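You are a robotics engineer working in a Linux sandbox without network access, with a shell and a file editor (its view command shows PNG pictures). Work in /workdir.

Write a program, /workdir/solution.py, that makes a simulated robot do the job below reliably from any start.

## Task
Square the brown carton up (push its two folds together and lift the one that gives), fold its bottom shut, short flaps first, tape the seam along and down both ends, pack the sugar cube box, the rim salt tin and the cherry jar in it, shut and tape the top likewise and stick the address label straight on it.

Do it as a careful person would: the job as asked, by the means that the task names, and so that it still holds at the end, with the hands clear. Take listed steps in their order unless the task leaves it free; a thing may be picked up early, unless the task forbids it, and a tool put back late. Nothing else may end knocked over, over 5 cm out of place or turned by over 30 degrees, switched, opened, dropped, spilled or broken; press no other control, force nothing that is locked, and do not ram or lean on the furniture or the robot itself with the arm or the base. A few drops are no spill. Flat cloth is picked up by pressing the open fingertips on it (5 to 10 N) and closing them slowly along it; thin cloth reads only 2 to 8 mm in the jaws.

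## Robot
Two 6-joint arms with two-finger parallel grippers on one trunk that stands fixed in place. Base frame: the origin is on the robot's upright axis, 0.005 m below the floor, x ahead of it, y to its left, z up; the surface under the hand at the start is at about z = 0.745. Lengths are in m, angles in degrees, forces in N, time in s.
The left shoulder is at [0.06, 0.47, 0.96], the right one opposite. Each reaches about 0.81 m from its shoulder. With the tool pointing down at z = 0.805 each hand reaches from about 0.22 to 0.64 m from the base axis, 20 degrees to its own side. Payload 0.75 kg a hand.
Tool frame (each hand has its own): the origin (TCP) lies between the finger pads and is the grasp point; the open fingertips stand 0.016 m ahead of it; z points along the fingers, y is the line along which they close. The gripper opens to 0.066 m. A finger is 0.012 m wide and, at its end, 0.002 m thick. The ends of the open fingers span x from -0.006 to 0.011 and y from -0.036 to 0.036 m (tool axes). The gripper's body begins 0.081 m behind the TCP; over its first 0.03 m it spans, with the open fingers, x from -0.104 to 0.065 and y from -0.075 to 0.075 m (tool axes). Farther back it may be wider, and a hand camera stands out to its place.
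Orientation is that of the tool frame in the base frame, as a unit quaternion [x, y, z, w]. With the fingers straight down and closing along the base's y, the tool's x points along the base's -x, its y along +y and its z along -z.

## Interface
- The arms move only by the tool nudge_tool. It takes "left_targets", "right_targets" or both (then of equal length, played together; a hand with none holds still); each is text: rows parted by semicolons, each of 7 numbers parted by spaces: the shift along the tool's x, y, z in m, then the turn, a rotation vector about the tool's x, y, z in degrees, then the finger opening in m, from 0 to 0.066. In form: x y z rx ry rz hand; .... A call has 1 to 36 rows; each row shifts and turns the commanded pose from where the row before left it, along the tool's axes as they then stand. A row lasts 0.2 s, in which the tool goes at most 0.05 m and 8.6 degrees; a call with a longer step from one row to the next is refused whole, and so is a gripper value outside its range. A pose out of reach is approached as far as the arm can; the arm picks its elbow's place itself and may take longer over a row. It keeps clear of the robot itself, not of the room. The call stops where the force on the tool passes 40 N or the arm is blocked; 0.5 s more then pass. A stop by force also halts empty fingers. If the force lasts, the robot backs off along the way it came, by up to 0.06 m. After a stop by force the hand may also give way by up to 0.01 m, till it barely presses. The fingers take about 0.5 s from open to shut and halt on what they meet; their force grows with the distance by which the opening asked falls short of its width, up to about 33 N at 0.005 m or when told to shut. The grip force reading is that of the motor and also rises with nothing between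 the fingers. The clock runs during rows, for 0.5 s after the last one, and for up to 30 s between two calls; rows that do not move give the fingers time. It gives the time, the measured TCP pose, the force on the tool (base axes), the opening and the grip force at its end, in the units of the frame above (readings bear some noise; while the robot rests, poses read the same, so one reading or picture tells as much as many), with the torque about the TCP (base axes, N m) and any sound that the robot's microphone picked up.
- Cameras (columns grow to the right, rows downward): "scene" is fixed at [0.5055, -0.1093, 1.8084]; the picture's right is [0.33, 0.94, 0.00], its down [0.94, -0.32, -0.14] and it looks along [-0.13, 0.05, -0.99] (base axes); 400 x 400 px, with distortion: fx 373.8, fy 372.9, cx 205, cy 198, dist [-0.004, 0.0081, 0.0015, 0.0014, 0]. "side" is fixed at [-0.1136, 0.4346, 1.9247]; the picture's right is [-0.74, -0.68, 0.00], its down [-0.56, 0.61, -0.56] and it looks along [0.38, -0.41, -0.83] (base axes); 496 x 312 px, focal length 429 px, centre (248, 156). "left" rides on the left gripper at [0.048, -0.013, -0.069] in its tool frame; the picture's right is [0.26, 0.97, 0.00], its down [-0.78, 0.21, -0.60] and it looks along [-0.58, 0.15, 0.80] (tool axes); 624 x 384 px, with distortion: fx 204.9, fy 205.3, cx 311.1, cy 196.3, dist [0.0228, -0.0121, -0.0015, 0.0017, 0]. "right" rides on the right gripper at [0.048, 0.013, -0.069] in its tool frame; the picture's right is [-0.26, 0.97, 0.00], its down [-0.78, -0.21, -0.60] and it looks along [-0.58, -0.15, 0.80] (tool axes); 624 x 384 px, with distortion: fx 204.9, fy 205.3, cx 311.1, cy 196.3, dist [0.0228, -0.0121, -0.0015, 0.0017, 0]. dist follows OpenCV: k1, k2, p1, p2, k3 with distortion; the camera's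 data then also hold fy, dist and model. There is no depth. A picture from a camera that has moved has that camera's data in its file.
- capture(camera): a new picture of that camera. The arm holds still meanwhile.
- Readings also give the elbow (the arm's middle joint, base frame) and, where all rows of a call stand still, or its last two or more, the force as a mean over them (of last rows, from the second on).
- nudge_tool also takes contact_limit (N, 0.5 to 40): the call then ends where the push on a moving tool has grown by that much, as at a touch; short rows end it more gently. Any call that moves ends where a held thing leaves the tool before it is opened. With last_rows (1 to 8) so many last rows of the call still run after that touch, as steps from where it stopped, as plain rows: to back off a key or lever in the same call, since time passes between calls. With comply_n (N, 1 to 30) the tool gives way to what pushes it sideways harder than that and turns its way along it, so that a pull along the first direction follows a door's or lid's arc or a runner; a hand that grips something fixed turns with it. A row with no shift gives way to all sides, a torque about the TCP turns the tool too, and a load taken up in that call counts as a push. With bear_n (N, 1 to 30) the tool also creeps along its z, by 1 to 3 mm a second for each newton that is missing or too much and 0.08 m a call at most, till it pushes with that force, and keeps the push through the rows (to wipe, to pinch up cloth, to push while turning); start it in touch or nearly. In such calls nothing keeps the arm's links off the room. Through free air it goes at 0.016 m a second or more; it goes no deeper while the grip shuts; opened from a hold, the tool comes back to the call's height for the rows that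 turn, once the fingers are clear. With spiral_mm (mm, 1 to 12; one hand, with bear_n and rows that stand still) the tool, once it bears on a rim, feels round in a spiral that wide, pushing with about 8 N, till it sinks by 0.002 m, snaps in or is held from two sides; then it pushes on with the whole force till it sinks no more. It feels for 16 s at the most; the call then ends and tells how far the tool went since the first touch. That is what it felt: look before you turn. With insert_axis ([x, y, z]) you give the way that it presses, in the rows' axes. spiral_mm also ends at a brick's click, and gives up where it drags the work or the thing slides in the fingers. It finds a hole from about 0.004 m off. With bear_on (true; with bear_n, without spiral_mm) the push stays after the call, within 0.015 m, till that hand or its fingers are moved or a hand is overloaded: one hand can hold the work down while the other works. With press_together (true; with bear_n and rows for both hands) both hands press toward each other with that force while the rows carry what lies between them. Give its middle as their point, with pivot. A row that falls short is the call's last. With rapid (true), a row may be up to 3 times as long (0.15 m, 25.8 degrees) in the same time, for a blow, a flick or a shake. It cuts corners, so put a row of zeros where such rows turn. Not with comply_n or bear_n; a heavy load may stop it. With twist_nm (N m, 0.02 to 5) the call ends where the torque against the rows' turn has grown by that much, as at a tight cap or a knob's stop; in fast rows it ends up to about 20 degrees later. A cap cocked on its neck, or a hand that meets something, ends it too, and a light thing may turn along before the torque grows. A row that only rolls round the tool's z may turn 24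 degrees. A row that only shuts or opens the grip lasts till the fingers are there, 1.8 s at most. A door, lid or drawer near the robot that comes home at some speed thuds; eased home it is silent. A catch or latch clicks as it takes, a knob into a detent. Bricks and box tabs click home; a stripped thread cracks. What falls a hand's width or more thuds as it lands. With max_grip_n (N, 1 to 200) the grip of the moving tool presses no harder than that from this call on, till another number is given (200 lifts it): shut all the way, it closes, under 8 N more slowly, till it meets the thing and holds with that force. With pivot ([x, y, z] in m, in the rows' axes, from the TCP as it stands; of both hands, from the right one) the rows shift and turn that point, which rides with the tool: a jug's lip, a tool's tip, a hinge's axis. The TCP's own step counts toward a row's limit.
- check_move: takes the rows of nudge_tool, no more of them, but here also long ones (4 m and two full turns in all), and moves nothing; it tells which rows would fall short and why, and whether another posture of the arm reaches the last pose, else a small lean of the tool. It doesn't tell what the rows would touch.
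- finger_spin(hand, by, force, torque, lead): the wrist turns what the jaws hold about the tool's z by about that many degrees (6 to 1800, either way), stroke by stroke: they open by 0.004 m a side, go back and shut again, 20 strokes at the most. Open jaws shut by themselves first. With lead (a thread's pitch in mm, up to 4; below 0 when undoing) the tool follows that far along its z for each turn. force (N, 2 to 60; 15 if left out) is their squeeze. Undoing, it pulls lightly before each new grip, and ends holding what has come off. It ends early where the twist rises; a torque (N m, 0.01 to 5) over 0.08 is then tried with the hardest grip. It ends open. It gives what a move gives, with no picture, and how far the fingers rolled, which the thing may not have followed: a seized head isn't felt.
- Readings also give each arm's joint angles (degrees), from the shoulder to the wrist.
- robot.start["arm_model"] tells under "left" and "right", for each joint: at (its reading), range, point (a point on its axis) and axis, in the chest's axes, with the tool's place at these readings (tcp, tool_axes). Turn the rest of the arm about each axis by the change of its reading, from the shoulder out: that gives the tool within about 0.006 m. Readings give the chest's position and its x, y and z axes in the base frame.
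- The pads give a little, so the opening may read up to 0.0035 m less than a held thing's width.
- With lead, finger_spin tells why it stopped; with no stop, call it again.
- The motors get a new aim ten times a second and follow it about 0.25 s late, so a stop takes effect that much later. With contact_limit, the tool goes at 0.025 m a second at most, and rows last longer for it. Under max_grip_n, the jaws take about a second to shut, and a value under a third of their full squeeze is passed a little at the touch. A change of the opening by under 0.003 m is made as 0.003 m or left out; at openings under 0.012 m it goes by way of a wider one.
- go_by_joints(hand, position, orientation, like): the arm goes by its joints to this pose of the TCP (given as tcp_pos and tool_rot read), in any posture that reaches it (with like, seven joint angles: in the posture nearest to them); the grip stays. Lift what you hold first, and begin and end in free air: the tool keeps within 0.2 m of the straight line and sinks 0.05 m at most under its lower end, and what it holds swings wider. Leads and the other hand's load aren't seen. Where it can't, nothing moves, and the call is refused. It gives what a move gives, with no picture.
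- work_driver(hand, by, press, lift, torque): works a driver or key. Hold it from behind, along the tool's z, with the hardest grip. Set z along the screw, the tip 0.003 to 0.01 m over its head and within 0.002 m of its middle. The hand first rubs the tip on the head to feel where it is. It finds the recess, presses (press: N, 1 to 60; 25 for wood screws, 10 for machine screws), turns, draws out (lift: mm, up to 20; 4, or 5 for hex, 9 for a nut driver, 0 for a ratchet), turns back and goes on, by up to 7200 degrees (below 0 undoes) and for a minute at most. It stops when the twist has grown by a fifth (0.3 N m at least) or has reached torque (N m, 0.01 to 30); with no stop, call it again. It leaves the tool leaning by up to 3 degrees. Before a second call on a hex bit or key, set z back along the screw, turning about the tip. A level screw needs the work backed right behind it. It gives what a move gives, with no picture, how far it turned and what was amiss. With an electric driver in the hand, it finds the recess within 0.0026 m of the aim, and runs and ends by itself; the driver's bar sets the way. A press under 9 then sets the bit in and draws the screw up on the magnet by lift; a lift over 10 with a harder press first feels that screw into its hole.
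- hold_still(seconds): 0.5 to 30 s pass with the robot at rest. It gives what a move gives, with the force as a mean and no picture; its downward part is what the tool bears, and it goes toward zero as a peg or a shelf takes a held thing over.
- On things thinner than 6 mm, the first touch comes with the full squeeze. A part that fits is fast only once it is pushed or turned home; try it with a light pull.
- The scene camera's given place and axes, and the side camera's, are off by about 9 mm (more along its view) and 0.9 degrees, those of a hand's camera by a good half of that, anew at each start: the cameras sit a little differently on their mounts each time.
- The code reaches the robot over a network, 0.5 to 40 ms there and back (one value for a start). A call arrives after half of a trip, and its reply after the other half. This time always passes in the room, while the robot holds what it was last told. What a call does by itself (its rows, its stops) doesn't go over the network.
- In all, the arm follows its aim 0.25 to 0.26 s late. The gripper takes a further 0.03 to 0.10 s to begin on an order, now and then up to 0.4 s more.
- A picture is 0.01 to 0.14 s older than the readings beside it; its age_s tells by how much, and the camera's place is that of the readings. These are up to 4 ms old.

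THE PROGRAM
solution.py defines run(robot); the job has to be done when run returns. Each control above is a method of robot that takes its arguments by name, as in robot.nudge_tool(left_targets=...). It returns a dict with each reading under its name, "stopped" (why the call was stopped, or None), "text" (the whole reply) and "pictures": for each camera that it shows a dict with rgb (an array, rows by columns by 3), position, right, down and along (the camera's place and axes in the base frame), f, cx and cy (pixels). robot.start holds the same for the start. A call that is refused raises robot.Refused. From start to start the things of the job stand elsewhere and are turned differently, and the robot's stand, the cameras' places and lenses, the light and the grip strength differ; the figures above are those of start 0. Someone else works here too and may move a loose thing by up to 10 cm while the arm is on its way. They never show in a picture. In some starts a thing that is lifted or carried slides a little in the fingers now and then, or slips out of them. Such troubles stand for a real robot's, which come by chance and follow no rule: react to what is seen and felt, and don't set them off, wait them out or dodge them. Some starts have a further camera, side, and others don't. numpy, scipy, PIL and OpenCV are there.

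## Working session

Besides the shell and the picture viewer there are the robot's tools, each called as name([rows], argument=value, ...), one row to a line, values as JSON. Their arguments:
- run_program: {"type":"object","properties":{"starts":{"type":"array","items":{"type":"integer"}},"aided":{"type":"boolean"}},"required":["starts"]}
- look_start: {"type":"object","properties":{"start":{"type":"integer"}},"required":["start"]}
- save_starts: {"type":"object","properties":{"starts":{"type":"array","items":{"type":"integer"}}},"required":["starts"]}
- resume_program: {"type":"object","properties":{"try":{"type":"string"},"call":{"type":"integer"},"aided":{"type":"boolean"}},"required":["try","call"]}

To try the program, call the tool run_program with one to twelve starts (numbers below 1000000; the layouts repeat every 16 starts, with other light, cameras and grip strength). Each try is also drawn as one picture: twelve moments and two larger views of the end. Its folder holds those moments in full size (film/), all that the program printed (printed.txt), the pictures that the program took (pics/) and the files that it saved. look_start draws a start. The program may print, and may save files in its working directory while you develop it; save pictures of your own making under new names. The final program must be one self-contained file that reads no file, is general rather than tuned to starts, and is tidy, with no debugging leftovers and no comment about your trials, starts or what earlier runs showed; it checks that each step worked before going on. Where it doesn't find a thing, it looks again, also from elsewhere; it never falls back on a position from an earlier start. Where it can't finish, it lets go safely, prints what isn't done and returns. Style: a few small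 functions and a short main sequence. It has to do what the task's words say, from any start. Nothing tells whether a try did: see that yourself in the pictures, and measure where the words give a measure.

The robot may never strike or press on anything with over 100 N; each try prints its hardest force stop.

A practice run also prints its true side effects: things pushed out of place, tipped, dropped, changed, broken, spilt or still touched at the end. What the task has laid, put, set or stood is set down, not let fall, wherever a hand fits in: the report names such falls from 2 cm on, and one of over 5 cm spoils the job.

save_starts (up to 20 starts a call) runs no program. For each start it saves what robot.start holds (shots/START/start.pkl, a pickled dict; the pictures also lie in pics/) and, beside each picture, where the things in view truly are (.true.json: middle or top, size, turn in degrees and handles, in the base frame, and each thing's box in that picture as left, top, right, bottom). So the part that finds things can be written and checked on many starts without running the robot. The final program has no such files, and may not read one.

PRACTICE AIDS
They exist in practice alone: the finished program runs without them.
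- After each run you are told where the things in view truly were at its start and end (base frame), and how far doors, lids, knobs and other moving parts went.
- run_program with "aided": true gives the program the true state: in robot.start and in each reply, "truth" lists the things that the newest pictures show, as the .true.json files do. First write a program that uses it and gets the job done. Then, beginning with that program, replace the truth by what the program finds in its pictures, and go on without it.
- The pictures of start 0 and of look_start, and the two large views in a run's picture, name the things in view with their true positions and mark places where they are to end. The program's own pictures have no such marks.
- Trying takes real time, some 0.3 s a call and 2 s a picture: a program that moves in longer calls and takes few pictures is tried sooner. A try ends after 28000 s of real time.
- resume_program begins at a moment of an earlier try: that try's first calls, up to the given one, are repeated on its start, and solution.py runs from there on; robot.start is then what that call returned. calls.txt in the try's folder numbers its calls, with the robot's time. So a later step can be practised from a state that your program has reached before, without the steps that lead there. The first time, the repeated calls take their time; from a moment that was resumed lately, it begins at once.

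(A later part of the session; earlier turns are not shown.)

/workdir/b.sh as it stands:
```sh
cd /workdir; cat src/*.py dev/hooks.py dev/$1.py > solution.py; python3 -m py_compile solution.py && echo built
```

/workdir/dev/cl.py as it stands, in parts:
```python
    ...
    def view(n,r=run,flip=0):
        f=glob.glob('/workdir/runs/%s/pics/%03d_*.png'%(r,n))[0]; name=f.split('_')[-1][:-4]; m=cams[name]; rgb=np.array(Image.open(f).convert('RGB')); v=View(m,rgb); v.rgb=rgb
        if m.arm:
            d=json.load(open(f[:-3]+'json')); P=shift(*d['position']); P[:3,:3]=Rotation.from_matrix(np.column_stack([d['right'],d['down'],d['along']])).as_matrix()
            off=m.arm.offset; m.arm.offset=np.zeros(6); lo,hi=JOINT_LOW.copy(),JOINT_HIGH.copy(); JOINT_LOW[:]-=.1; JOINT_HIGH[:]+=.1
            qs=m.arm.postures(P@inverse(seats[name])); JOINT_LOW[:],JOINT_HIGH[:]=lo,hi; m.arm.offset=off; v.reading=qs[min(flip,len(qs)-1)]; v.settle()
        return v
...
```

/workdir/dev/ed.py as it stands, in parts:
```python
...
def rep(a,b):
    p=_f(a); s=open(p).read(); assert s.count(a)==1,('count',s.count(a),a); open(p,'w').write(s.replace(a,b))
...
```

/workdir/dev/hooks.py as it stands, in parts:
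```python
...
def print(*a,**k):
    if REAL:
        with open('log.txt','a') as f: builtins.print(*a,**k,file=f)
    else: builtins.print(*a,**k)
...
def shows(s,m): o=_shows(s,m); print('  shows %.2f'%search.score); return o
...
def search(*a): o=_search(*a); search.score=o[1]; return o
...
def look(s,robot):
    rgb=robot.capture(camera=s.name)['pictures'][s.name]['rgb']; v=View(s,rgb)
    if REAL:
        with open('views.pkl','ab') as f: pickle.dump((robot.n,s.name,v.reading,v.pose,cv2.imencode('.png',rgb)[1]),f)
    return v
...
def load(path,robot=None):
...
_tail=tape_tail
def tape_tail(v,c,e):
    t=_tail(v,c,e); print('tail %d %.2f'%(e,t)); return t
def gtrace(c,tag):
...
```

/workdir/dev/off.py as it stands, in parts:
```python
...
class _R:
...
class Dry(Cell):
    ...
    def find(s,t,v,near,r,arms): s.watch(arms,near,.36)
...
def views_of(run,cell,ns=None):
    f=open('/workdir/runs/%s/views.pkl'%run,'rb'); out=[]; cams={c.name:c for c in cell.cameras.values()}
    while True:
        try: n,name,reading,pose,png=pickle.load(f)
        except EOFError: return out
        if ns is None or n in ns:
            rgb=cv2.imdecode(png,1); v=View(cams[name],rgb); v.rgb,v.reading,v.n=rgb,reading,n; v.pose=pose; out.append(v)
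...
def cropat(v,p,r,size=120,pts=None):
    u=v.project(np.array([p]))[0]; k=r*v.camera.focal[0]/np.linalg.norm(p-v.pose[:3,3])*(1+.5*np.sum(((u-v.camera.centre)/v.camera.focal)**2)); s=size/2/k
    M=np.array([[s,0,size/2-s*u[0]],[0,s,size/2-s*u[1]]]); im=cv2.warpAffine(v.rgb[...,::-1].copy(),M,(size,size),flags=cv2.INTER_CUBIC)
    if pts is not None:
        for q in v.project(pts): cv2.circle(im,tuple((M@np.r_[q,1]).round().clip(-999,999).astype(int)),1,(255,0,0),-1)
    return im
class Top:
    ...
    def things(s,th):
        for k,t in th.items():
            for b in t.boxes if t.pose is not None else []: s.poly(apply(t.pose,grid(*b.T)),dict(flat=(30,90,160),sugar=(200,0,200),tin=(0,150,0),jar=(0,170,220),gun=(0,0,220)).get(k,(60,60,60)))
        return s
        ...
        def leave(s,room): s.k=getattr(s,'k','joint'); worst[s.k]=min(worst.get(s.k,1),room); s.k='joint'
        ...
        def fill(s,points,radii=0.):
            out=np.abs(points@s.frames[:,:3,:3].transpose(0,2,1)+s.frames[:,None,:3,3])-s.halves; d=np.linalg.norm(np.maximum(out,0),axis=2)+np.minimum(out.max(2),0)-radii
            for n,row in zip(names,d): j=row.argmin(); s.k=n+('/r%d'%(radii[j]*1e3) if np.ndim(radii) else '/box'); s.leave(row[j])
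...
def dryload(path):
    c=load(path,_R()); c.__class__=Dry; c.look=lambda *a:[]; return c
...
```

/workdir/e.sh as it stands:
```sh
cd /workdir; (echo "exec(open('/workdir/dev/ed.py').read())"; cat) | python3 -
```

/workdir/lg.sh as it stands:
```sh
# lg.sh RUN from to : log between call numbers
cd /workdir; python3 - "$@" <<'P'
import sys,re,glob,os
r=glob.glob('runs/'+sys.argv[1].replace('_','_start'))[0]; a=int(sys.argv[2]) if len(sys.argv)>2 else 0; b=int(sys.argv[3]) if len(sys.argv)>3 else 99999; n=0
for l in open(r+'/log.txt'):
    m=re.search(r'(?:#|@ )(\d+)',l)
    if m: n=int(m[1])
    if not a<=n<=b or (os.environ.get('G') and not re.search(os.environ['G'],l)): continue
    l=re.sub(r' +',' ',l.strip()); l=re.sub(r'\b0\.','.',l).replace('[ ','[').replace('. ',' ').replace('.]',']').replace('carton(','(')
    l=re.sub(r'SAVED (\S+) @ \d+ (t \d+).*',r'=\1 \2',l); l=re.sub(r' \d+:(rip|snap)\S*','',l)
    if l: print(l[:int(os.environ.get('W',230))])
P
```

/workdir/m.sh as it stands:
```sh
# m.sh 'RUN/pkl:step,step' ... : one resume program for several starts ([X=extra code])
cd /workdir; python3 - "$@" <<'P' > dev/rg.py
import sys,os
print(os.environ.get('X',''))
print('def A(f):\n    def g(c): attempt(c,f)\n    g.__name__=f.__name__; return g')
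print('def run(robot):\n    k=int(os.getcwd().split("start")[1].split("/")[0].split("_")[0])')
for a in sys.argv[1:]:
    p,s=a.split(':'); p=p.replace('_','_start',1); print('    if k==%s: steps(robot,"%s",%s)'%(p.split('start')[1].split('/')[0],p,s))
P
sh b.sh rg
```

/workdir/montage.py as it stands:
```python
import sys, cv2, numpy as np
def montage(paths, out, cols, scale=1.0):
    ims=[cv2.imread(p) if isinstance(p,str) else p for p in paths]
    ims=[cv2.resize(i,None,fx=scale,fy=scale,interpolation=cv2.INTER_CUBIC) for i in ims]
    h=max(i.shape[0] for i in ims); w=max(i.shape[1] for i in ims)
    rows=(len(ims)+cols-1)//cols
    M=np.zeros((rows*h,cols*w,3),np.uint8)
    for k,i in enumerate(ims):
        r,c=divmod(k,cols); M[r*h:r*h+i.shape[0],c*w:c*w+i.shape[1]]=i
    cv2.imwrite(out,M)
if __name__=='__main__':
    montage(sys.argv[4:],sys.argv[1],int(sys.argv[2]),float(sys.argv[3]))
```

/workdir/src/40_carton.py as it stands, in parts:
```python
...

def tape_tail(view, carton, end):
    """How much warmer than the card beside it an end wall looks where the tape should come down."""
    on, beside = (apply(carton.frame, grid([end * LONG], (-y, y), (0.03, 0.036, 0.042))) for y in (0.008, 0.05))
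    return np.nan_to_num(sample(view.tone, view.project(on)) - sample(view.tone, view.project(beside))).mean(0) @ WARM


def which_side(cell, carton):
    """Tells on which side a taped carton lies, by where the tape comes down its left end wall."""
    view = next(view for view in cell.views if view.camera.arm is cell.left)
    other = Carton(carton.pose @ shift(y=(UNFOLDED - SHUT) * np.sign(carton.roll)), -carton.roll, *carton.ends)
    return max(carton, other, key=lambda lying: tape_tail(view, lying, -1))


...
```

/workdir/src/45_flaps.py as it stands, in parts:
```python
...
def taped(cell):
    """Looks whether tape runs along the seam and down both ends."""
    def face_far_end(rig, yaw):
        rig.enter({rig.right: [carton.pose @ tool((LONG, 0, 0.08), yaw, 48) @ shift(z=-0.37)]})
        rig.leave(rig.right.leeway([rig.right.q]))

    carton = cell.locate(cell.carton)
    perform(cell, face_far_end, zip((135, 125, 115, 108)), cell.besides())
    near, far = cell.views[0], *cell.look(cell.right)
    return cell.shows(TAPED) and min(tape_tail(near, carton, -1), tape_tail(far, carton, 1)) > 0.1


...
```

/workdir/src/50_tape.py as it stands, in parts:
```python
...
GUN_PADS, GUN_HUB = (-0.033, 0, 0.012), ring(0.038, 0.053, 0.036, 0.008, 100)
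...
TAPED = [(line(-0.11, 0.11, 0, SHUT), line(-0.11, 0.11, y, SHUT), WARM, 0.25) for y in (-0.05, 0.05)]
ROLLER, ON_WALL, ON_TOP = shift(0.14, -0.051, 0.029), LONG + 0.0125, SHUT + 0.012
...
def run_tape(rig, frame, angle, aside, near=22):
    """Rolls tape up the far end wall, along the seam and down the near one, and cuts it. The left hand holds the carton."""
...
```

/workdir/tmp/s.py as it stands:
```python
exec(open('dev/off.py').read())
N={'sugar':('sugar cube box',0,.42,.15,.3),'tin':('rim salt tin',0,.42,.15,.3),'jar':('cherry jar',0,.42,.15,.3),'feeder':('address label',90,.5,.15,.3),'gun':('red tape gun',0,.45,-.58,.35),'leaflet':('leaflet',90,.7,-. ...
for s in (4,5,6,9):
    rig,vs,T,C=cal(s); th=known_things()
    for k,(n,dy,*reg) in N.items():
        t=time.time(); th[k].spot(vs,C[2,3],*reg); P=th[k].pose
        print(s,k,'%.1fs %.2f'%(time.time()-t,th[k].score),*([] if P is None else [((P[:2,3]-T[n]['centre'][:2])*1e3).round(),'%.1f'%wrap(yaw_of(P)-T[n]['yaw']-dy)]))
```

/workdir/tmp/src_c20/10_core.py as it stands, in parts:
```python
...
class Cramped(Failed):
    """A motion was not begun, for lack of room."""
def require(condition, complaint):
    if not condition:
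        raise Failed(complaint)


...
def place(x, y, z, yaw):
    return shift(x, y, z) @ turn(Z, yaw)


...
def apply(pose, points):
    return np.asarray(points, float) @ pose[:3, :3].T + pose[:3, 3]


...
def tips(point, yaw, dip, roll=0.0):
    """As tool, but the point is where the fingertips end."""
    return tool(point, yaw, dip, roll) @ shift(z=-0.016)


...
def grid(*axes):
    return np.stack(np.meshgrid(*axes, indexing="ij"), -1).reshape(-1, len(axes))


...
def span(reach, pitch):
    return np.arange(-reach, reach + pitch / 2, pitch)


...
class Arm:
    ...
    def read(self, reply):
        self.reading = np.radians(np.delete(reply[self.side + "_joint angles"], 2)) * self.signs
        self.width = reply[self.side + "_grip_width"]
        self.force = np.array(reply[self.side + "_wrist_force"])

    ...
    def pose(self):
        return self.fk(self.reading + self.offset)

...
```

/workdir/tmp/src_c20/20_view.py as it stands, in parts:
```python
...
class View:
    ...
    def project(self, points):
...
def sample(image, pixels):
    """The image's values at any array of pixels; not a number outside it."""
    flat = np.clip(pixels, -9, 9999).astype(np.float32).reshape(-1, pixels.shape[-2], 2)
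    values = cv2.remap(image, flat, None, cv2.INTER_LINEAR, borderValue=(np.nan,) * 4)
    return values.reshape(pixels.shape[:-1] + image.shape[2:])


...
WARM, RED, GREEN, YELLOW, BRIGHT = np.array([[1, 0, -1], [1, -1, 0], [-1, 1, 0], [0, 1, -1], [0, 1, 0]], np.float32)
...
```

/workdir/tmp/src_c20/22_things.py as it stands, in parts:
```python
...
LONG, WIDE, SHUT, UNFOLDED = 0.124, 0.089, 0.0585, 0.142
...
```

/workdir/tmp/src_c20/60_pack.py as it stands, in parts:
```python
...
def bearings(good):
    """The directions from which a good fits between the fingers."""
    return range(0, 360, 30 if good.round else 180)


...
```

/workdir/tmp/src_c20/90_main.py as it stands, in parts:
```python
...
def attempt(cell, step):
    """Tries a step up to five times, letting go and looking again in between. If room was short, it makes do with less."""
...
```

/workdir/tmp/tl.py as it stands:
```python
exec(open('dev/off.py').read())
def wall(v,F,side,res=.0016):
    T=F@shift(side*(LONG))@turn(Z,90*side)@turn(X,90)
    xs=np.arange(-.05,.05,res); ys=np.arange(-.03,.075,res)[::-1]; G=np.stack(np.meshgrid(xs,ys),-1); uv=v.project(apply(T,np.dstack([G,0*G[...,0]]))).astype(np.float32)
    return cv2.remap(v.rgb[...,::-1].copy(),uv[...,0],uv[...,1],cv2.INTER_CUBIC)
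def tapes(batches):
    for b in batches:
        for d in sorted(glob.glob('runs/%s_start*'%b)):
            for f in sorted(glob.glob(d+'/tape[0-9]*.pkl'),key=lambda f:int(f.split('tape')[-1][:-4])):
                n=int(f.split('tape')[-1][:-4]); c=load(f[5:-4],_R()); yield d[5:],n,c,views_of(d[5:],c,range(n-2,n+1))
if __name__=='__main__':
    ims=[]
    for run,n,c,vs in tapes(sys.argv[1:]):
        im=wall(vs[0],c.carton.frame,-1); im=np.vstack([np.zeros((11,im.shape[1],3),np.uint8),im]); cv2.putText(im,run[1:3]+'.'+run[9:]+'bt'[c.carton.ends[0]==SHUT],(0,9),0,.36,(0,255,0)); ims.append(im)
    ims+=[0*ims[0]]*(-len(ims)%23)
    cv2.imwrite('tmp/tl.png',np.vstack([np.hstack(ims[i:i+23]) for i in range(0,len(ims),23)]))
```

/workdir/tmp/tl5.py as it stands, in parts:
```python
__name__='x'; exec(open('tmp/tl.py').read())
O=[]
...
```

```bash
cd /workdir; ls runs | tail -2; W=400 sh lg.sh $(ls runs | tail -1 | sed 's/start//') 0 2000 | grep -v spot | tail -40
```

```text
154_start310
155_start310
DZ 0
#884 gun hits 51 believed [3 - 26] -13.6 true [4 -3 31] in -.6 out -13.8 w 21.9
grip 22.3
[-.012 118 0] w21.9 tz -.12; [-.012 118 -2] w21.9 tz -.24; [-.012 118 -3] w22.1 tz -.45; [-.012 118 -3.5] w22.3 tz -.47 RIP; [-.012 118 -4] w22.6 tz -.49; [-.012 118 -4.5] w22.7 tz -.47; [-.007 118 -4.5] w22.9 tz -.45; [-.012 118 -4.5] w22.9 tz -.34; [-.007 118 -5.5] w23.4 tz -.50;
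#907 rigid [121 -5 -1] 124 true [136 4 -8] 118.8 out -2 lag [7 -2 -4] w23.4 tz -.50
DZ .006
#934 gun hits 60 believed [2 - 24] -16.9 true [4 -3 29] in -.4 out -17.2 w 21.9
grip 22.2
[.008 118 0] w21.9 tz -.17 SNAP; [.008 118 -2] w22.0 tz -.40; [.008 118 -3] w22.3 tz -.43; [.008 118 -3.5] w22.4 tz -.46 RIP; [.008 118 -4] w22.7 tz -.48; [.008 118 -4.5] w23.1 tz -.51 SNAP+RIP; [.013 118 -4.5] w23.1 tz -.44 SNAP+RIP; [.008 118 -4.5] w23.1 tz -.55 SNAP+RIP; [.013 118 -5.5] w23.8 tz -.70 SNAP+RIP;
#957 rigid [120 -5 20] 124 true [135 3 5] 118.3 out -2 lag [7 -2 -5] w23.8 tz -.70
DZ .012
#984 gun hits 76 believed [- - 22] -20.6 true [1 -3 27] in -.9 out -20.5 w 21.8
grip 22.2
[.028 118 0] w21.8 tz -.13 SNAP; [.028 118 -2] w21.8 tz -.29; [.028 118 -3] w22.1 tz -.33 RIP; [.028 118 -3.5] w22.2 tz -.39; [.028 118 -4] w22.6 tz -.41; [.028 118 -4.5] w22.9 tz -.49; [.033 118 -4.5] w22.9 tz -.49; [.028 118 -4.5] w22.9 tz -.36; [.033 118 -5.5] w23.1 tz -.67;
#1007 rigid [121 -6 44] 125 true [135 2 38] 120.7 out -2 lag [11 -2 -3] w23.1 tz -.67
DZ .006
#1034 gun hits 62 believed [4 - 22] -17.7 true [5 -3 27] in -.7 out -17.6 w 21.9
grip 21.9
[.046 135 0] w21.9 tz -.10 SNAP; [.046 135 -2] w21.9 tz -.27; [.046 135 -3] w21.9 tz -.25; [.046 135 -3.5] w21.9 tz -.34; [.046 135 -4] w21.9 tz -.25; [.046 135 -4.5] w22.0 tz -.33 RIP; [.051 135 -4.5] w22.0 tz -.22; [.046 135 -4.5] w21.9 tz -.00 RIP; [.051 135 -5.5] w21.9 tz -.07;
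#1057 rigid [119 -2 66] 141 true [124 2 70] 141.2 out -1 lag [3  -1] w21.9 tz -.07
=first1071 t 1952
```

```bash
cd /workdir && python3 - <<'P'
import glob,re,numpy as np
for d in sorted(glob.glob('runs/152_start*')):
    L=open(d+'/log.txt').read().split('\n'); out=[]
    for i,l in enumerate(L):
        if 'plan run_tape' in l:
            m=re.search(r'believed \[(.*?)\] (\S+)',L[i-1]); v=[float(x) for x in m.group(1).split()]; a=float(m.group(2)); out.append('droop %.0f depth %+.0f'%(-a,v[2]-29-33*np.sin(np.radians(a))))
    print(d[-3:],'; '.join(out))
P
W=200 G='jar|box|FAIL|stopped|thud' sh lg.sh 152_320 40 300 | cut -c1-200 | head -32
```

```text
307 droop 17 depth -3; droop 19 depth -4
308 droop 16 depth +1; droop 16 depth +0
309 droop 18 depth -4; droop 16 depth -2
310 droop 16 depth +0; droop 16 depth +0; droop 14 depth +5; droop 14 depth +4; droop 12 depth +5
311 droop 1 depth +7; droop 0 depth +4
312 droop 16 depth -1
314 droop 17 depth -2; droop 16 depth +0
315 droop 16 depth -0; droop 3 depth +7
317 droop 16 depth -1; droop 18 depth -5
319 droop -0 depth +5; droop 0 depth +2
320 droop 15 depth +2
321 droop 17 depth -1; droop 18 depth -2
plan remove 0s room 3 [move_good box(.502 -.032 -11) (.472 -.002 19) 1 0 75]
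spot box .89 (.500 -.032 -11) [-5 5] -0
FAILED the hand does not hold the sugar cube box ['square_up', 'lay_out', 'make_room', 'move_away', 'perform', 'remove', 'h', 'move_good', 'holds', 'require']
spot box .70 (.560 -.000 -14) [-4 6] 0
plan remove 2s room 10 [drag_good jar(.384 -.011 0) (.414 .079 0) 0 210 90]
spot jar .73 (.384 -.014 0) [-4 2]
#121 dragged jar [10 -3 -4] yaw -28 w 20.1 66.1
plan remove 1s room 4 [drag_good jar(.414 .079 0) (.384 .109 0) 0 120 90]
spot jar .20 NO
spot jar .14 NO
spot jar .51 (.415 .076 60) [-9 ] 88
FAILED the cherry jar has been moved ['stand_on_end', 'make_room', 'move_away', 'perform', 'remove', 'h', 'drag_good', 'reach_good', 'confirm']
plan remove 0s room -4 [drag_good jar(.415 .076 60) (.415 .106 60) 0 90 83]
spot jar .36 (.434 .067 55) [10 -9] 83
spot jar .14 NO
spot jar .34 (.438 .129 -130) [14 53] -102
FAILED the cherry jar has been moved ['stand_on_end', 'make_room', 'move_away', 'perform', 'remove', 'h', 'drag_good', 'reach_good', 'confirm']
```

```bash
cd /workdir && grep -H "dragged" runs/1[0-5]*/log.txt | sed 's/runs\///; s/_start/_/; s/\/log.txt//; s/  */ /g' | awk '{print $1,$3,$4,$5,$6,$7}' | cut -c1-40 | tr '\n' ';'; echo; grep -n "def cherry_jar" -A18 src/22_things.py; grep -n "class Tippable" -A26 src/22_things.py; grep -n "    def spot" -A16 src/22_things.py | head -20; grep -n "def views_of" -A8 dev/off.py; grep -n "def cropat" -A5 dev/off.py; cat > tmp/j.py <<'E'
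exec(open('dev/off.py').read())
c=load('152_start320/fail261',_R()); vs=views_of('152_start320',c,range(215,262)); P=np.array([.424,.076,.765]); ims=[]
for v in vs:
    u=v.project(P[None])[0]
    if np.isfinite(u).all() and 0<u[0]<v.rgb.shape[1] and 0<u[1]<v.rgb.shape[0]:
        s=int(.09*v.camera.focal/np.linalg.norm(P-v.pose[:3,3])); ims.append(cv2.resize(cv2.getRectSubPix(v.rgb[...,::-1].copy(),(2*s,2*s),tuple(map(float,u))),(150,150),interpolation=cv2.INTER_CUBIC))
ims+=[0*ims[0]]*(-len(ims)%8); cv2.imwrite('tmp/j.png',np.vstack([np.hstack(ims[i:i+8]) for i in range(0,len(ims),8)]))
E
python3 tmp/j.py
```

```text
100_1:#362 box [52. 32. -1.] yaw;100_1:#441 box [ 0. 4. -1.];100_10:#492 box [ 5. 4. -3.];102_27:#330 box [17. -1. -4.] yaw;114_24:#382 box [-9. 12. -2.] yaw;114_31:#471 box [ -5. -20. -0.];115_14:#463 box [ 2. -4. -2.];115_15:#602 box [ -7. -18. -2.];115_37:#589 box [-12. 6. -3.] yaw;115_41:#500 box [ 0. 15. -1.];117_209:#371 box [ 3. -3. -1.];117_216:#383 box [-5. -1. -3.] yaw;117_222:#426 box [ 43. -63. -1.];117_222:#477 box [ 4. -10. -1.];117_223:#556 box [-1. -9. -1.] yaw;120_225:#367 box [ 6. -5. -2.];120_232:#386 box [-7. 6. -2.] yaw;120_236:#461 box [-15. 17. -2.] yaw;120_239:#805 box [-15. -28. -4.] yaw;135_254:#432 box [ 2. -3. -2.];135_255:#519 box [-12. -26. -2.] yaw;135_264:#393 box [-9. 9. -4.] yaw;142_271:#518 box [ -7. -15. -2.];142_273:#423 box [-51. 29. -1.] yaw;142_273:#474 box [ 1. 0. -1.];143_282:#470 box [ 4. 4. -3.];143_286:#462 box [ 0. -4. -1.];143_287:#443 box [-10. -19. 1.] yaw;143_289:#386 box [ 7. -4. -1.];152_312:#442 box [-9. 6. -2.] yaw;152_319:#516 box [ -4. -17. -2.];152_320:#121 jar [10. -3. -4.] yaw;
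77:def cherry_jar():
78-    """The jar as it stands, and as it lies with its lid toward x."""
79-    lid, glass = arc(0.0225, 0.026, 70)[:, ::-1] + 0.025 * Z, grid([-0.018, 0.012], [-0.013, 0.013], [0.028])
80-    standing = [(ring(0.008, 0.06), ring(0.042, 0.06), YELLOW, 0.5), (ring(0.016, 0.06), ring(0.034, 0.055), YELLOW, 0.5),
81-                (ring(0.0205, 0.06), ring(0.0275, 0.056), YELLOW, 0.5)]
82-    lying = [(lid, lid - 0.035 * X, YELLOW, 0.5), (glass * (1, 3.5, 1), glass, BRIGHT, 0.2),
83-             (lid - 0.002 * X, lid - 0.006 * X, YELLOW, 0.3),
84-             (*(grid([0.024, 0.028], [-y, y], [0.025]) for y in (0.019, 0.027)), YELLOW, 0.3),
85-             (*(grid(span(0.018, 0.012) - 0.006, [-y, y], [0.025]) for y in (0.027, 0.02)), BRIGHT, 0.2)]
86-    return Tippable(Thing("cherry jar", standing, [[(-0.025, -0.025, 0), (0.025, 0.025, 0.06)]], 0.008),
87-                    Thing("cherry jar", lying, [[(-0.03, -0.025, 0), (0.03, 0.025, 0.05)]], 0.008, range(0, 360, 24)))
88-
89-
90-def tape_gun():
91-    """The tape gun as it lies on its plate, stands on the rim of its roll, and lies on its hub."""
92-    def stripe(points, inner, outer):
93-        return [np.r_[points - y * Y, points + y * Y] for y in (inner, outer)]
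94-
95-    tip = shift(0.033, -0.019, 0.055) @ turn(Y, -22) @ turn(X, -90) @ shift(-0.033, -0.008, -0.029)
41:class Tippable(Thing):
42-    """A thing with looks and a shape for each number of quarter turns by which it may be found `tipped` over."""
43-
44-    def __init__(self, *postures):
45-        vars(self).update(vars(postures[0]), postures=postures)
46-
47-    def spot(self, views, near, reach, yaw=None):
48-        if yaw is not None:
49-            return super().spot(views, near, reach, yaw)
50-        best = 0
51-        for tipped, posture in enumerate(self.postures):
52-            score = 0 if best > 0.6 and not self.tipped else posture.spot(views, near, reach)
53-            if score > best:
54-                best = score
55-                vars(self).update(vars(posture), points=posture.points, tipped=tipped)
56-        return best
57-
58-
59-class Carton(Thing):
60-    """The squared carton. In its own frame x runs along the seams and z toward the flaps that are next to shut;
61-    its ends lie `below` and `above` its middle, and it is rolled about x."""
62-
63-    def __init__(self, pose, roll, below, above):
64-        self.roll, self.ends, self.skew = roll, (below, above), 0.0
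65-        own = np.r_[grid((-LONG, LONG), (-0.084, 0.084), (0.004 - below, above - 0.004)),
66-                    grid((-0.119, 0.119), (-WIDE, WIDE), (-below, above))]
67-        self.stance = shift(z=-apply(turn(X, roll), own)[:, 2].min()) @ turn(X, roll)
32:    def spot(self, views, near, reach, yaw=None):
33-        """How surely the thing is found within some reach of a point of the table, and near a yaw if one is given."""
34-        steps, yaws = span(reach, self.pitch), self.yaws if yaw is None or self.round else yaw + span(20, 10)
35-        pose, score = search(views, self.marks, near[2], near[0] + steps, near[1] + steps, yaws)
36-        if score > 0.3:
37-            self.pose = pose
38-        return score * (score > 0.3)
39-
40-
41-class Tippable(Thing):
42-    """A thing with looks and a shape for each number of quarter turns by which it may be found `tipped` over."""
43-
44-    def __init__(self, *postures):
45-        vars(self).update(vars(postures[0]), postures=postures)
46-
47:    def spot(self, views, near, reach, yaw=None):
48-        if yaw is not None:
49-            return super().spot(views, near, reach, yaw)
50-        best = 0
51-        for tipped, posture in enumerate(self.postures):
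46:def views_of(run,cell,ns=None):
47-    f=open('/workdir/runs/%s/views.pkl'%run,'rb'); out=[]; cams={c.name:c for c in cell.cameras.values()}
48-    while True:
49-        try: n,name,reading,pose,png=pickle.load(f)
50-        except EOFError: return out
51-        if ns is None or n in ns:
52-            rgb=cv2.imdecode(png,1); v=View(cams[name],rgb); v.rgb,v.reading,v.n=rgb,reading,n; v.pose=pose; out.append(v)
53-def rectify(v,T,xr,yr,res=.001):
54-    xs=np.arange(*xr,res); ys=np.arange(*yr,res)[::-1]; G=np.stack(np.meshgrid(xs,ys),-1); uv=v.project(apply(T,np.dstack([G,0*G[...,0]]))).astype(np.float32)
59:def cropat(v,p,r,size=120,pts=None):
60-    u=v.project(np.array([p]))[0]; k=r*v.camera.focal[0]/np.linalg.norm(p-v.pose[:3,3])*(1+.5*np.sum(((u-v.camera.centre)/v.camera.focal)**2)); s=size/2/k
61-    M=np.array([[s,0,size/2-s*u[0]],[0,s,size/2-s*u[1]]]); im=cv2.warpAffine(v.rgb[...,::-1].copy(),M,(size,size),flags=cv2.INTER_CUBIC)
62-    if pts is not None:
63-        for q in v.project(pts): cv2.circle(im,tuple((M@np.r_[q,1]).round().clip(-999,999).astype(int)),1,(255,0,0),-1)
64-    return imTraceback (most recent call last):
  File "/workdir/tmp/j.py", line 6, in <module>
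    s=int(.09*v.camera.focal/np.linalg.norm(P-v.pose[:3,3])); ims.append(cv2.resize(cv2.getRectSubPix(v.rgb[...,::-1].copy(),(2*s,2*s),tuple(map(float,u))),(150,150),interpolation=cv2.INTER_CUBIC))
TypeError: only length-1 arrays can be converted to Python scalars
```

View /workdir/tmp/j.png

```text
The path /workdir/tmp/j.png does not exist. Please provide a valid path.
```

```bash
cd /workdir && cat > tmp/j.py <<'E'
exec(open('dev/off.py').read())
c=load('152_start320/fail261',_R()); vs=views_of('152_start320',c,range(215,262)); P=np.array([.424,.076,.765]); ims=[]
for v in vs:
    u=v.project(P[None])[0]
    if np.isfinite(u).all() and 0<u[0]<v.rgb.shape[1] and 0<u[1]<v.rgb.shape[0]:
        im=cropat(v,P,.09,130); cv2.putText(im,'%d%s'%(v.n,v.camera.name[0]),(0,10),0,.4,(0,0,255)); ims.append(im)
ims+=[0*ims[0]]*(-len(ims)%8); cv2.imwrite('tmp/j.png',np.vstack([np.hstack(ims[i:i+8]) for i in range(0,len(ims),8)]))
E
python3 tmp/j.py
```

```text
(no output)
```

View /workdir/tmp/j.png

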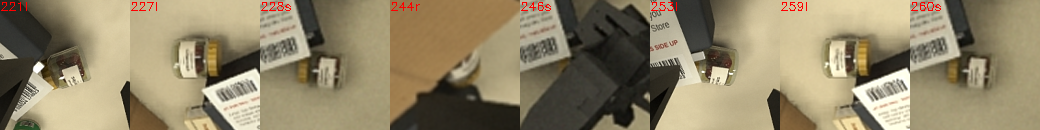

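```bash
cd /workdir && W=230 G='LOC|plan|\?|FAIL' sh lg.sh 152_310 947 1150 | sed 's/skew.*//' | cut -c1-200 | head -26
sh e.sh <<'E'
rep("def run_tape(rig, frame, angle, aside, near=22):","def run_tape(rig, frame, angle, aside):")
rep('''    onto = [(0.16, 0.12, 100), (0.155, 0.012, angle), (ON_WALL, 0.012, angle)]
    up = [(ON_WALL, 0.012, angle, -4.5), (ON_WALL, 0.048, angle, -4.5), (ON_WALL, ON_TOP, angle - 8, -3),
          (0.095, ON_TOP, 84, 0, -6), (0.06, ON_TOP, 80, 0, -6)]''','''    onto = [(0.16, 0.12, 100), (0.155, 0.008, angle), (ON_WALL, 0.008, angle)]
    up = [(ON_WALL, 0.008, angle, -4.1), (ON_WALL, 0.048, angle, -5), (ON_WALL, ON_TOP, angle - 8, -3),
          (0.114, ON_TOP + 0.004, 96), (0.104, ON_TOP, 85, 0, -6), (0.06, ON_TOP, 80, 0, -6)]''')
rep('''(-0.141, 0.064, near + 3), (-0.142, 0.04, near),
            (-ON_WALL, 0.04, near, 4.5), (-ON_WALL, low, near, 4.5)]''','''(-0.141, 0.064, 22), (-0.142, 0.042, 17),
            (-ON_WALL, 0.042, 17, 4.3), (-ON_WALL, low, 22, 4.5)]''')
rep("GUN_GRASP = tips([-0.033, -0.019, 0.012], 0, 56, 180)","GUN_GRASP = tips([-0.033, -0.019, 0.015], 0, 56, 180)")
rep("GUN_PADS, GUN_HUB = (-0.033, 0, 0.012)","GUN_PADS, GUN_HUB = (-0.033, 0, 0.015)")
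rep("(118, 106), (0, 15, 30))","(126, 116, 106), (0, 15, 30))")
rep('''"""Slides a good over the table under the fingertips."""''','''"""Slides a good over the table under the fingertips. A tall one might tip, so for that it is the last resort."""''')
rep('''    rig.fill(np.vstack([apply(pose, good.points) for pose in poses]))
''','''    rig.leave(reach - height / 2)
    rig.fill(np.vstack([apply(pose, good.points) for pose in poses]))
''')
rep("itertools.product((90, 75, 62), bearings(thing), (0, 1), turns)]","itertools.product((90, 75, 62, 50), bearings(thing), (0, 1), turns)]")
rep("itertools.product((90, 83), bearings(thing), (0, 1))]","itertools.product((90, 83, 70, 55), bearings(thing), (0, 1))]")
rep('''    require(not names, "there is no room to take a good")''','''    for name in names:
        cell.find(cell.things[name], [], cell.things[name].pose[:3, 3], 0.15, [cell.left])
    if names:
        raise Cramped("there is no room to take a good")''')
E
cat > tmp/pk.py <<'E'
exec(open('dev/off.py').read())
for p in ('152_start312/fail566','152_start320/fail631'):
    c=dryload(p); print('\n',p); t=time.time()
    if '320' in p: j=c.things['jar']; j.pose=place(.424,.076,j.pose[2,3],58)
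    try:
        for _ in range(2): attempt(c,pack_one); print('PACKED',c.daring,int(time.time()-t))
    except Failed as e: print('FAIL',e)
E
timeout 400 python3 tmp/pk.py 2>&1 | sed 's/?move_good [0-9]s no; //g' | cut -c1-700 | tail -20
```

```text
#947 err [ - 3] yaw -.3 roll 180 tilt -.0 th 92 fl ? ? ? ? | 90 90 90 90
#958 LOC (.388 -.229 -60) moved (.001 -.001 -0) 
#971 LOC (.389 -.229 -59) moved (.000 .001 0) 
plan face_far_end 0s room 15 [135]
?close 0s no; ?work_on_the_carton 4s [(.380 -.230 -60) 1] room 4; ?close 0s no; ?work_on_the_carton 4s [(.380 -.230 -60) 1] room 4; plan slide 0s room 4 [(.389 -.229 -59) (.380 -.230 -60) 1 9 45]
#1008 LOC (.386 -.231 -59) moved (.004 .005 1) 
?close 0s no; ?work_on_the_carton 3s [(.380 -.230 -60) 1] room 4; plan slide 0s room 6 [(.386 -.231 -59) (.380 -.230 -60) 1 9 45]
#1040 LOC (.386 -.232 -59) moved (.005 .004 1) 
?close 0s no; ?work_on_the_carton 3s [(.380 -.230 -60) 1] room 4; plan slide 0s room 6 [(.386 -.232 -59) (.380 -.230 -60) 1 9 45]
#1071 LOC (.386 -.232 -59) moved (.005 .004 1) 
?close 0s no; ?work_on_the_carton 4s [(.380 -.230 -60) 1] room 4; plan slide 0s room 6 [(.386 -.232 -59) (.380 -.230 -60) 1 9 45]
#1101 LOC (.384 -.232 -59) moved (.004 .002 1) 
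FAILED the carton does not slide to where there is room ['place_for_taping', 'bring_carton']
#1102 err [-1  3] yaw -.4 roll -180 tilt .0 th 92 fl ? ? ? ? | 89 89 90 90
FAILED the carton does not slide to where there is room ['tape', 'g', 'place_for_taping', 'bring_carton']
#1103 err [-1  3] yaw -.4 roll -180 tilt .0 th 92 fl ? ? ? ? | 89 89 90 90
#1114 LOC (.384 -.232 -60) moved (.000 -.000 -0) 
#1127 LOC (.385 -.232 -59) moved (-.000 .001 0) 
plan face_far_end 0s room 15 [135]
?close 0s no; ?work_on_the_carton 4s [(.380 -.230 -60) 1] room 6; ?close 0s no; ?work_on_the_carton 3s [(.380 -.230 -60) 1] room 6; ?close 1s [(.385 -.232 -59)] room 0;=place_for_taping1132 t 2013
#1137 press_ r[-1 -1 -1] err [- - 3] yaw -.4 roll 180 tilt -.0 th 92 fl ? ? ? ? | 89 89 90 90
```

```bash
cd /workdir; sh m.sh 152_310/shut870:tape; (timeout 280 python3 -u tmp/pk.py > tmp/pk.txt 2>&1 &) ; grep -n "class Dry" -A14 dev/off.py | cut -c1-200
```

```text
built
10:class Dry(Cell):
11-    def play(s,paths,**o):
12-        worst=1
13-        for i in range(max(map(len,paths.values()))):
14-            B=[]
15-            for a in s.arms:
16-                q=paths[a][min(i,len(paths[a])-1)] if a in paths else a.q; P=a.chain(q)[1]
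17-                B.append(np.r_[a.balls(q),np.c_[np.linspace(P[3],P[2],8)[5:],[.035]*3],np.c_[np.linspace(P[0],P[2],6),[.035]*6]])
18-            worst=min(worst,(np.linalg.norm(B[0][:,None,:3]-B[1][:,:3],axis=2)-B[0][:,3:]-B[1][:,3]).min())
19-        if worst<.012: print('!ARMS %s %.0f'%([(x.name,x.lineno) for x in traceback.extract_stack() if x.name not in('play','move','<module>','rise','swing','enter','bear','jaws')][-1],worst*1e3),e
20-        for a,p in paths.items(): Dry.land(s,a,p[-1])
21-    def trace(s,routes,step,degrees):
22-        P=super().trace(routes,step,degrees)
23-        for a,p in P.items():
24-            q=np.degrees([a.q]+p); m=np.abs(q[:,4]).min()
```

resume_program(try="152_start310", call=870, aided=true)

```text
start 310: the program ran to its end; ended at 1734 s after 77 calls; force stops 0; side effects: none; picture: runs/156_start310/film.png
truly, at the start (base frame, m): brown carton middle [0.332, -0.089, 0.751], turned -99.0 degrees; sugar cube box middle [0.272, 0.153, 0.767], turned -134.0 degrees; brown carton inside top [0.283, -0.082, 0.838], turned -99.0 degrees; rim salt tin middle [0.368, 0.335, 0.767], turned 2.0 degrees; cherry jar middle [0.362, 0.087, 0.78], turned 25.0 degrees; address label middle [0.496, 0.127, 0.825], turned -114.0 degrees; brown carton left bottom flap middle [0.244, -0.04, 0.758], turned to 0.0 degrees (shut 90.0, open 0.0); brown carton front bottom flap middle [0.235, -0.074, 0.751], turned to 0.0 degrees (shut 90.0, open 0.0); brown carton left wall middle [0.338, -0.055, 0.758], turned to 2.0 degrees (shut 90.0, open 0.0); brown carton back bottom flap middle [0.209, -0.242, 0.761], turned to 0.0 degrees (shut 90.0, open 0.0); brown carton back wall middle [0.306, -0.257, 0.761],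 turned to 178.0 degrees (shut 90.0, open 0.0); brown carton left top flap middle [0.431, -0.069, 0.758], turned to 0.0 degrees (shut 90.0, open 0.0); brown carton front top flap middle [0.43, -0.104, 0.751], turned to 0.0 degrees (shut 90.0, open 0.0); label feeder middle [0.519, 0.116, 0.787], turned -114.0 degrees; brown carton right wall middle [0.301, -0.292, 0.754], turned to 2.0 degrees (shut 90.0, open 0.0); brown carton back top flap middle [0.404, -0.272, 0.761], turned to 0.0 degrees (shut 90.0, open 0.0)
truly, at the end (base frame, m): brown carton middle [0.466, -0.186, 0.807], turned -60.0 degrees; address label middle [0.496, 0.127, 0.825], turned -114.0 degrees; brown carton left top flap middle [0.349, -0.16, 0.859], turned to 90.0 degrees (shut 90.0, open 0.0); brown carton left wall middle [0.328, -0.122, 0.807], turned to 91.9 degrees (shut 90.0, open 0.0); red tape gun middle [0.413, -0.605, 0.779], turned 15.0 degrees; brown carton front top flap middle [0.429, -0.208, 0.863], turned to 90.3 degrees (shut 90.0, open 0.0); brown carton back top flap middle [0.351, -0.247, 0.863], turned to 90.2 degrees (shut 90.0, open 0.0); brown carton right top flap middle [0.431, -0.295, 0.859], turned to 90.0 degrees (shut 90.0, open 0.0); brown carton right wall middle [0.451, -0.333, 0.807], turned to 91.9 degrees (shut 90.0, open 0.0); brown carton back wall middle [0.313, -0.269, 0.807], turned to 88.1 degrees (shut 90.0, open 0.0); label feeder middle [0.519, 0.116, 0.787], turned -114.0 degrees
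truly, parts that move: brown carton left bottom flap turns from 90 (shut) to 0 (open) degrees: 0 at the start, 0 to 0 on the way, 0 at the end; brown carton front bottom flap turns from 90 (shut) to 0 (open) degrees: 0 at the start, 0 to 0 on the way, 0 at the end; brown carton left wall turns from 90 (shut) to 0 (open) degrees: 2 at the start, 2 to 91.9 on the way, 91.9 at the end; brown carton back bottom flap turns from 90 (shut) to 0 (open) degrees: 0 at the start, 0 to 0 on the way, 0 at the end; brown carton back wall turns from 90 (shut) to 0 (open) degrees: 178 at the start, 88.1 to 178 on the way, 88.1 at the end; brown carton left top flap turns from 90 (shut) to 0 (open) degrees: 0 at the start, 0 to 90 on the way, 90 at the end; brown carton front top flap turns from 90 (shut) to 0 (open) degrees: 0 at the start, 0 to 90.3 on the way, 90.3 at the end; brown carton right wall turns from 90 (shut) to 0 (open) degrees: 2 at the start, 2 to 91.9 on the way, 91.9 at the end
```

```bash
cd /workdir; W=200 sh lg.sh 156_310 0 2000 | grep -v spot | sed 's/ roll .*| [0-9? ]\{7,12\}/ /' | tail -24; sed 's/?move_good [0-9]s no; //g' tmp/pk.txt | cut -c1-500 | tail -14
```

```text
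#882 gun hits 53 believed [4 - 26] -14.8 true [5 -2 30] in -.6 out -15.1 w 21.9
plan run_tape 0s room 13 [(.390 -.231 -60) 116 0]
#888 gun hits 53 believed [4 - 26] -14.8 true [-3 -2 26] in -.9 out -15.8 w 21.9
#890 run_ta r[1 -1 -5] err [-3 2 3] yaw .6 
#895 run_ta r[3 - 9] err [-3 2 3] yaw .5 
#896 roller rigid [67 6 68] 79 true [65 -4 70] 80.0 out 0 lag [3 - 9] w21.9 tz -.01
#900 run_ta l[1 1 2] err [-3 2 3] yaw .5 
#905 gun hits 49 believed [6 - 27] -11.7 true [  28] in -.9 out -12.7 w 21.9
#908 run_ta r[5 1 7] err [-3 2 3] yaw .5 
#909 roller rigid [-113 7 66] 79 true [-116 -4 71] 80.1 out 1 lag [5 1 7] w21.9 tz -.19
#912 gun hits 48 believed [6 - 29] -8.7 true [-2 -1 32] in -1.3 out -9.3 w 21.9
#915 run_ta r[-3 -4 -2] err [-3 2 3] yaw .5 
#916 roller rigid [-126 1 20] 19 true [-139 -17 2] 26.5 out 4 lag [-3 -4 -2] w23.3 tz .51
#919 run_ta r[2 -1 -3] err [-3 2 3] yaw .5 
#921 run_ta r[ -2 -2] err [-3 2 3] yaw .5 
#925 run_ta l[- 1 -6] err [-3 2 3] yaw .5 
#941 LOC (.390 -.227 -59) moved (-.003 .002 1) skew 3 hits [182] err [ - 3] yaw -.3 
plan face_far_end 0s room 15 [135]
shows 1.00
tail -1 .41
tail 1 .02
FAILED the tape does not run along the seam and down both ends ['tape', 'require']
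#947 err [ - 3] yaw -.3 
=fail t 1734

 152_start312/fail566
 ?move_good 0s no;move_it_away 18s [(0.330 0.030 0)] remove=2; remove 2s [drag_good tin(0.408 0.077 0) (0.330 0.030 0) 0 360 55] joint=9; move_good 0s [tin(0.330 0.030 0) (0.370 -0.177 -52) 1 330 115 0.23] ; PACKED 0.0 22
PACKED 0.0 22

 152_start320/fail631
 ?move_good 0s no;NO move_it_away [(0.300 0.030 90)] remove=-9
 ?move_good 0s no;NO move_it_away [(0.424 0.076 58)] move_good=-28 feeder/box=-7 remove=-7
 ?stand_aside 0s [(0.381 -0.257 -83)] ; ?move_good 0s no;NO move_it_away [(0.300 0.030 90)] remove=-9
 ?stand_aside 0s [(0.381 -0.257 -83)] ; ?move_good 0s no;NO move_it_away [(0.424 0.076 58)] move_good=-28 feeder/box=-7 remove=-7
 ?move_good 0s no;move_it_away 1s [(0.500 -0.000 16)] remove=3 move_good=8; remove 0s [drag_good box(0.560 -0.000 -14) (0.500 -0.000 16) 1 90 55] carton/r28=3;  ?move_good 0s no;move_it_away 1s [(0.300 0.030 90)] remove=8; remove 0s [move_good box(0.500 -0.000 16) (0.300 0.030 90) 1 0 62] jar/r14=8 feeder/r14=9; move_good 0s [box(0.300 0.030 90) (0.381 -0.258 -83) 1 0 76 0.23] ; PACKED 0.0 146
 ?move_good 0s no;NO move_it_away [(0.424 0.076 58)] move_good=-28 feeder/box=-7 remove=-7
 ?stand_aside 0s [(0.381 -0.257 -83)] ; ?move_good 0s no;
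```

```bash
cd /workdir && grep -o "[0-9]*:[a-z+]\{3,\}" runs/156_start310/log.txt | tr '\n' ' '; cat > tmp/fw.py <<'E'
exec(open('tmp/tl.py').read().split("def tapes")[0])
import re
ims=[]
for d in sorted(sum((glob.glob('runs/%s_start*'%b) for b in sys.argv[1:]),[])):
    L=open(d+'/log.txt').read().split('\n')
    for i,l in enumerate(L):
        if 'plan face_far_end' in l:
            n=int(re.search(r'#(\d+) LOC',L[i-1]).group(1)); c=load(d[5:]+'/loc%d'%n,_R()); v=views_of(d[5:],c,range(n+1,n+12))[0]
            im=wall(v,c.carton.frame,1); im=np.vstack([np.zeros((11,im.shape[1],3),np.uint8),im]); cv2.putText(im,d[6:8]+'.'+d[14:]+'bt'[c.carton.ends[0]==SHUT],(0,9),0,.36,(0,255,0)); ims.append(im)
ims+=[0*ims[0]]*(-len(ims)%15)
cv2.imwrite('tmp/tl.png',np.vstack([np.hstack(ims[i:i+15]) for i in range(0,len(ims),15)]))
E
python3 tmp/fw.py 152 156
```

```text
894:rip+rip+rip 906:rip+rip+rip+rip+rip 914:rip 917:snap 
```

View /workdir/tmp/tl.png

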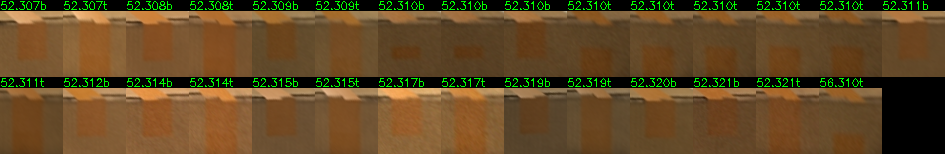

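```bash
cd /workdir && sh e.sh <<'E'
rep('''    onto = [(0.16, 0.12, 100), (0.155, 0.008, angle), (ON_WALL, 0.008, angle)]
    up = [(ON_WALL, 0.008, angle, -4.1), (ON_WALL, 0.048, angle, -5), (ON_WALL, ON_TOP, angle - 8, -3),
''','''    onto = [(0.16, 0.12, 100), (0.155, 0.045, angle), (ON_WALL, 0.045, angle)]
    up = [*((ON_WALL, z, angle, -4.5) for z in (0.045, 0.012, 0.048)), (ON_WALL, ON_TOP, angle - 8, -3),
''')
rep("(126, 116, 106), (0, 15, 30))","(118, 106), (0, 15, 30))")
rep('''    """How much warmer than the card beside it an end wall looks where the tape should come down."""
    on, beside = (apply(carton.frame, grid([end * LONG], (-y, y), (0.03, 0.036, 0.042))) for y in (0.008, 0.05))
    return np.nan_to_num(sample(view.tone, view.project(on)) - sample(view.tone, view.project(beside))).mean(0) @ WARM''',
'''    """How much warmer than the card beside it an end wall looks at a height where the tape should come down."""
    on, beside = (apply(carton.frame, grid([end * LONG], (-y, y), z + span(0.004, 0.004))) for y in (0.008, 0.05))
    return np.nan_to_num(sample(view.tone, view.project(on)) - sample(view.tone, view.project(beside))).mean(0) @ WARM''')
rep("def tape_tail(view, carton, end):","def tape_tail(view, carton, end, z):")
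rep("tape_tail(view, lying, -1))","tape_tail(view, lying, -1, 0.036))")
rep('''    near, far = cell.views[0], *cell.look(cell.right)
    return cell.shows(TAPED) and min(tape_tail(near, carton, -1), tape_tail(far, carton, 1)) > 0.1''','''    ends = (cell.views[0], -1), (*cell.look(cell.right), 1)
    return cell.shows(TAPED) and min(tape_tail(view, carton, end, z) for view, end in ends for z in (0.03, 0.046)) > 0.1''')
rep('''def tape_tail(v,c,e):
    t=_tail(v,c,e);''','''def tape_tail(v,c,e,z):
    t=_tail(v,c,e,z);''')
E
cat > tmp/ts.py <<'E'
exec(open('tmp/tl.py').read().split("def tapes")[0])
import re
for d in sorted(sum((glob.glob('runs/%s_start*'%b) for b in sys.argv[1:]),[])):
    L=open(d+'/log.txt').read().split('\n'); print(d[-3:],end=' ')
    for i,l in enumerate(L):
        if 'plan face_far_end' in l:
            n=int(re.search(r'#(\d+) LOC',L[i-1]).group(1)); c=load(d[5:]+'/loc%d'%n,_R()); vs=views_of(d[5:],c,range(n-2,n+12))
            print(*['%.2f'%_tail(v,c.carton,e,z) for v,e in ((vs[0],-1),(vs[3],1)) for z in (.03,.046)],end=' | ')
    print()
E
python3 tmp/ts.py 152; sh m.sh 152_310/shut870:tape
```

```text
307 0.90 0.96 0.36 0.39 | 0.38 0.39 0.38 0.41 | 
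308 0.97 0.94 0.39 0.44 | 0.45 0.49 0.38 0.43 | 
309 0.88 0.88 0.47 0.52 | 0.30 0.35 0.34 0.39 | 
310 0.77 0.83 0.00 0.01 | 0.78 0.81 0.01 -0.01 | 0.77 0.83 0.48 0.52 | -0.00 0.11 -0.00 0.06 | -0.00 0.07 0.01 0.05 | 0.01 0.10 0.01 0.03 | 0.00 0.12 0.00 0.04 | -0.00 0.11 0.01 0.05 | 
311 0.79 0.85 0.34 0.34 | 0.58 0.64 0.41 0.43 | 
312 0.73 0.77 0.34 0.35 | 
314 0.76 0.88 0.39 0.47 | 0.37 0.42 0.36 0.38 | 
315 0.90 0.98 0.41 0.42 | 0.38 0.46 0.41 0.42 | 
317 0.87 0.91 0.35 0.35 | 0.58 0.63 0.36 0.43 | 
319 0.80 0.85 0.39 0.41 | 0.53 0.56 0.41 0.43 | 
320 0.70 0.80 0.38 0.40 | 
321 0.75 0.85 0.33 0.36 | 0.33 0.39 0.34 0.36 | 
built
```

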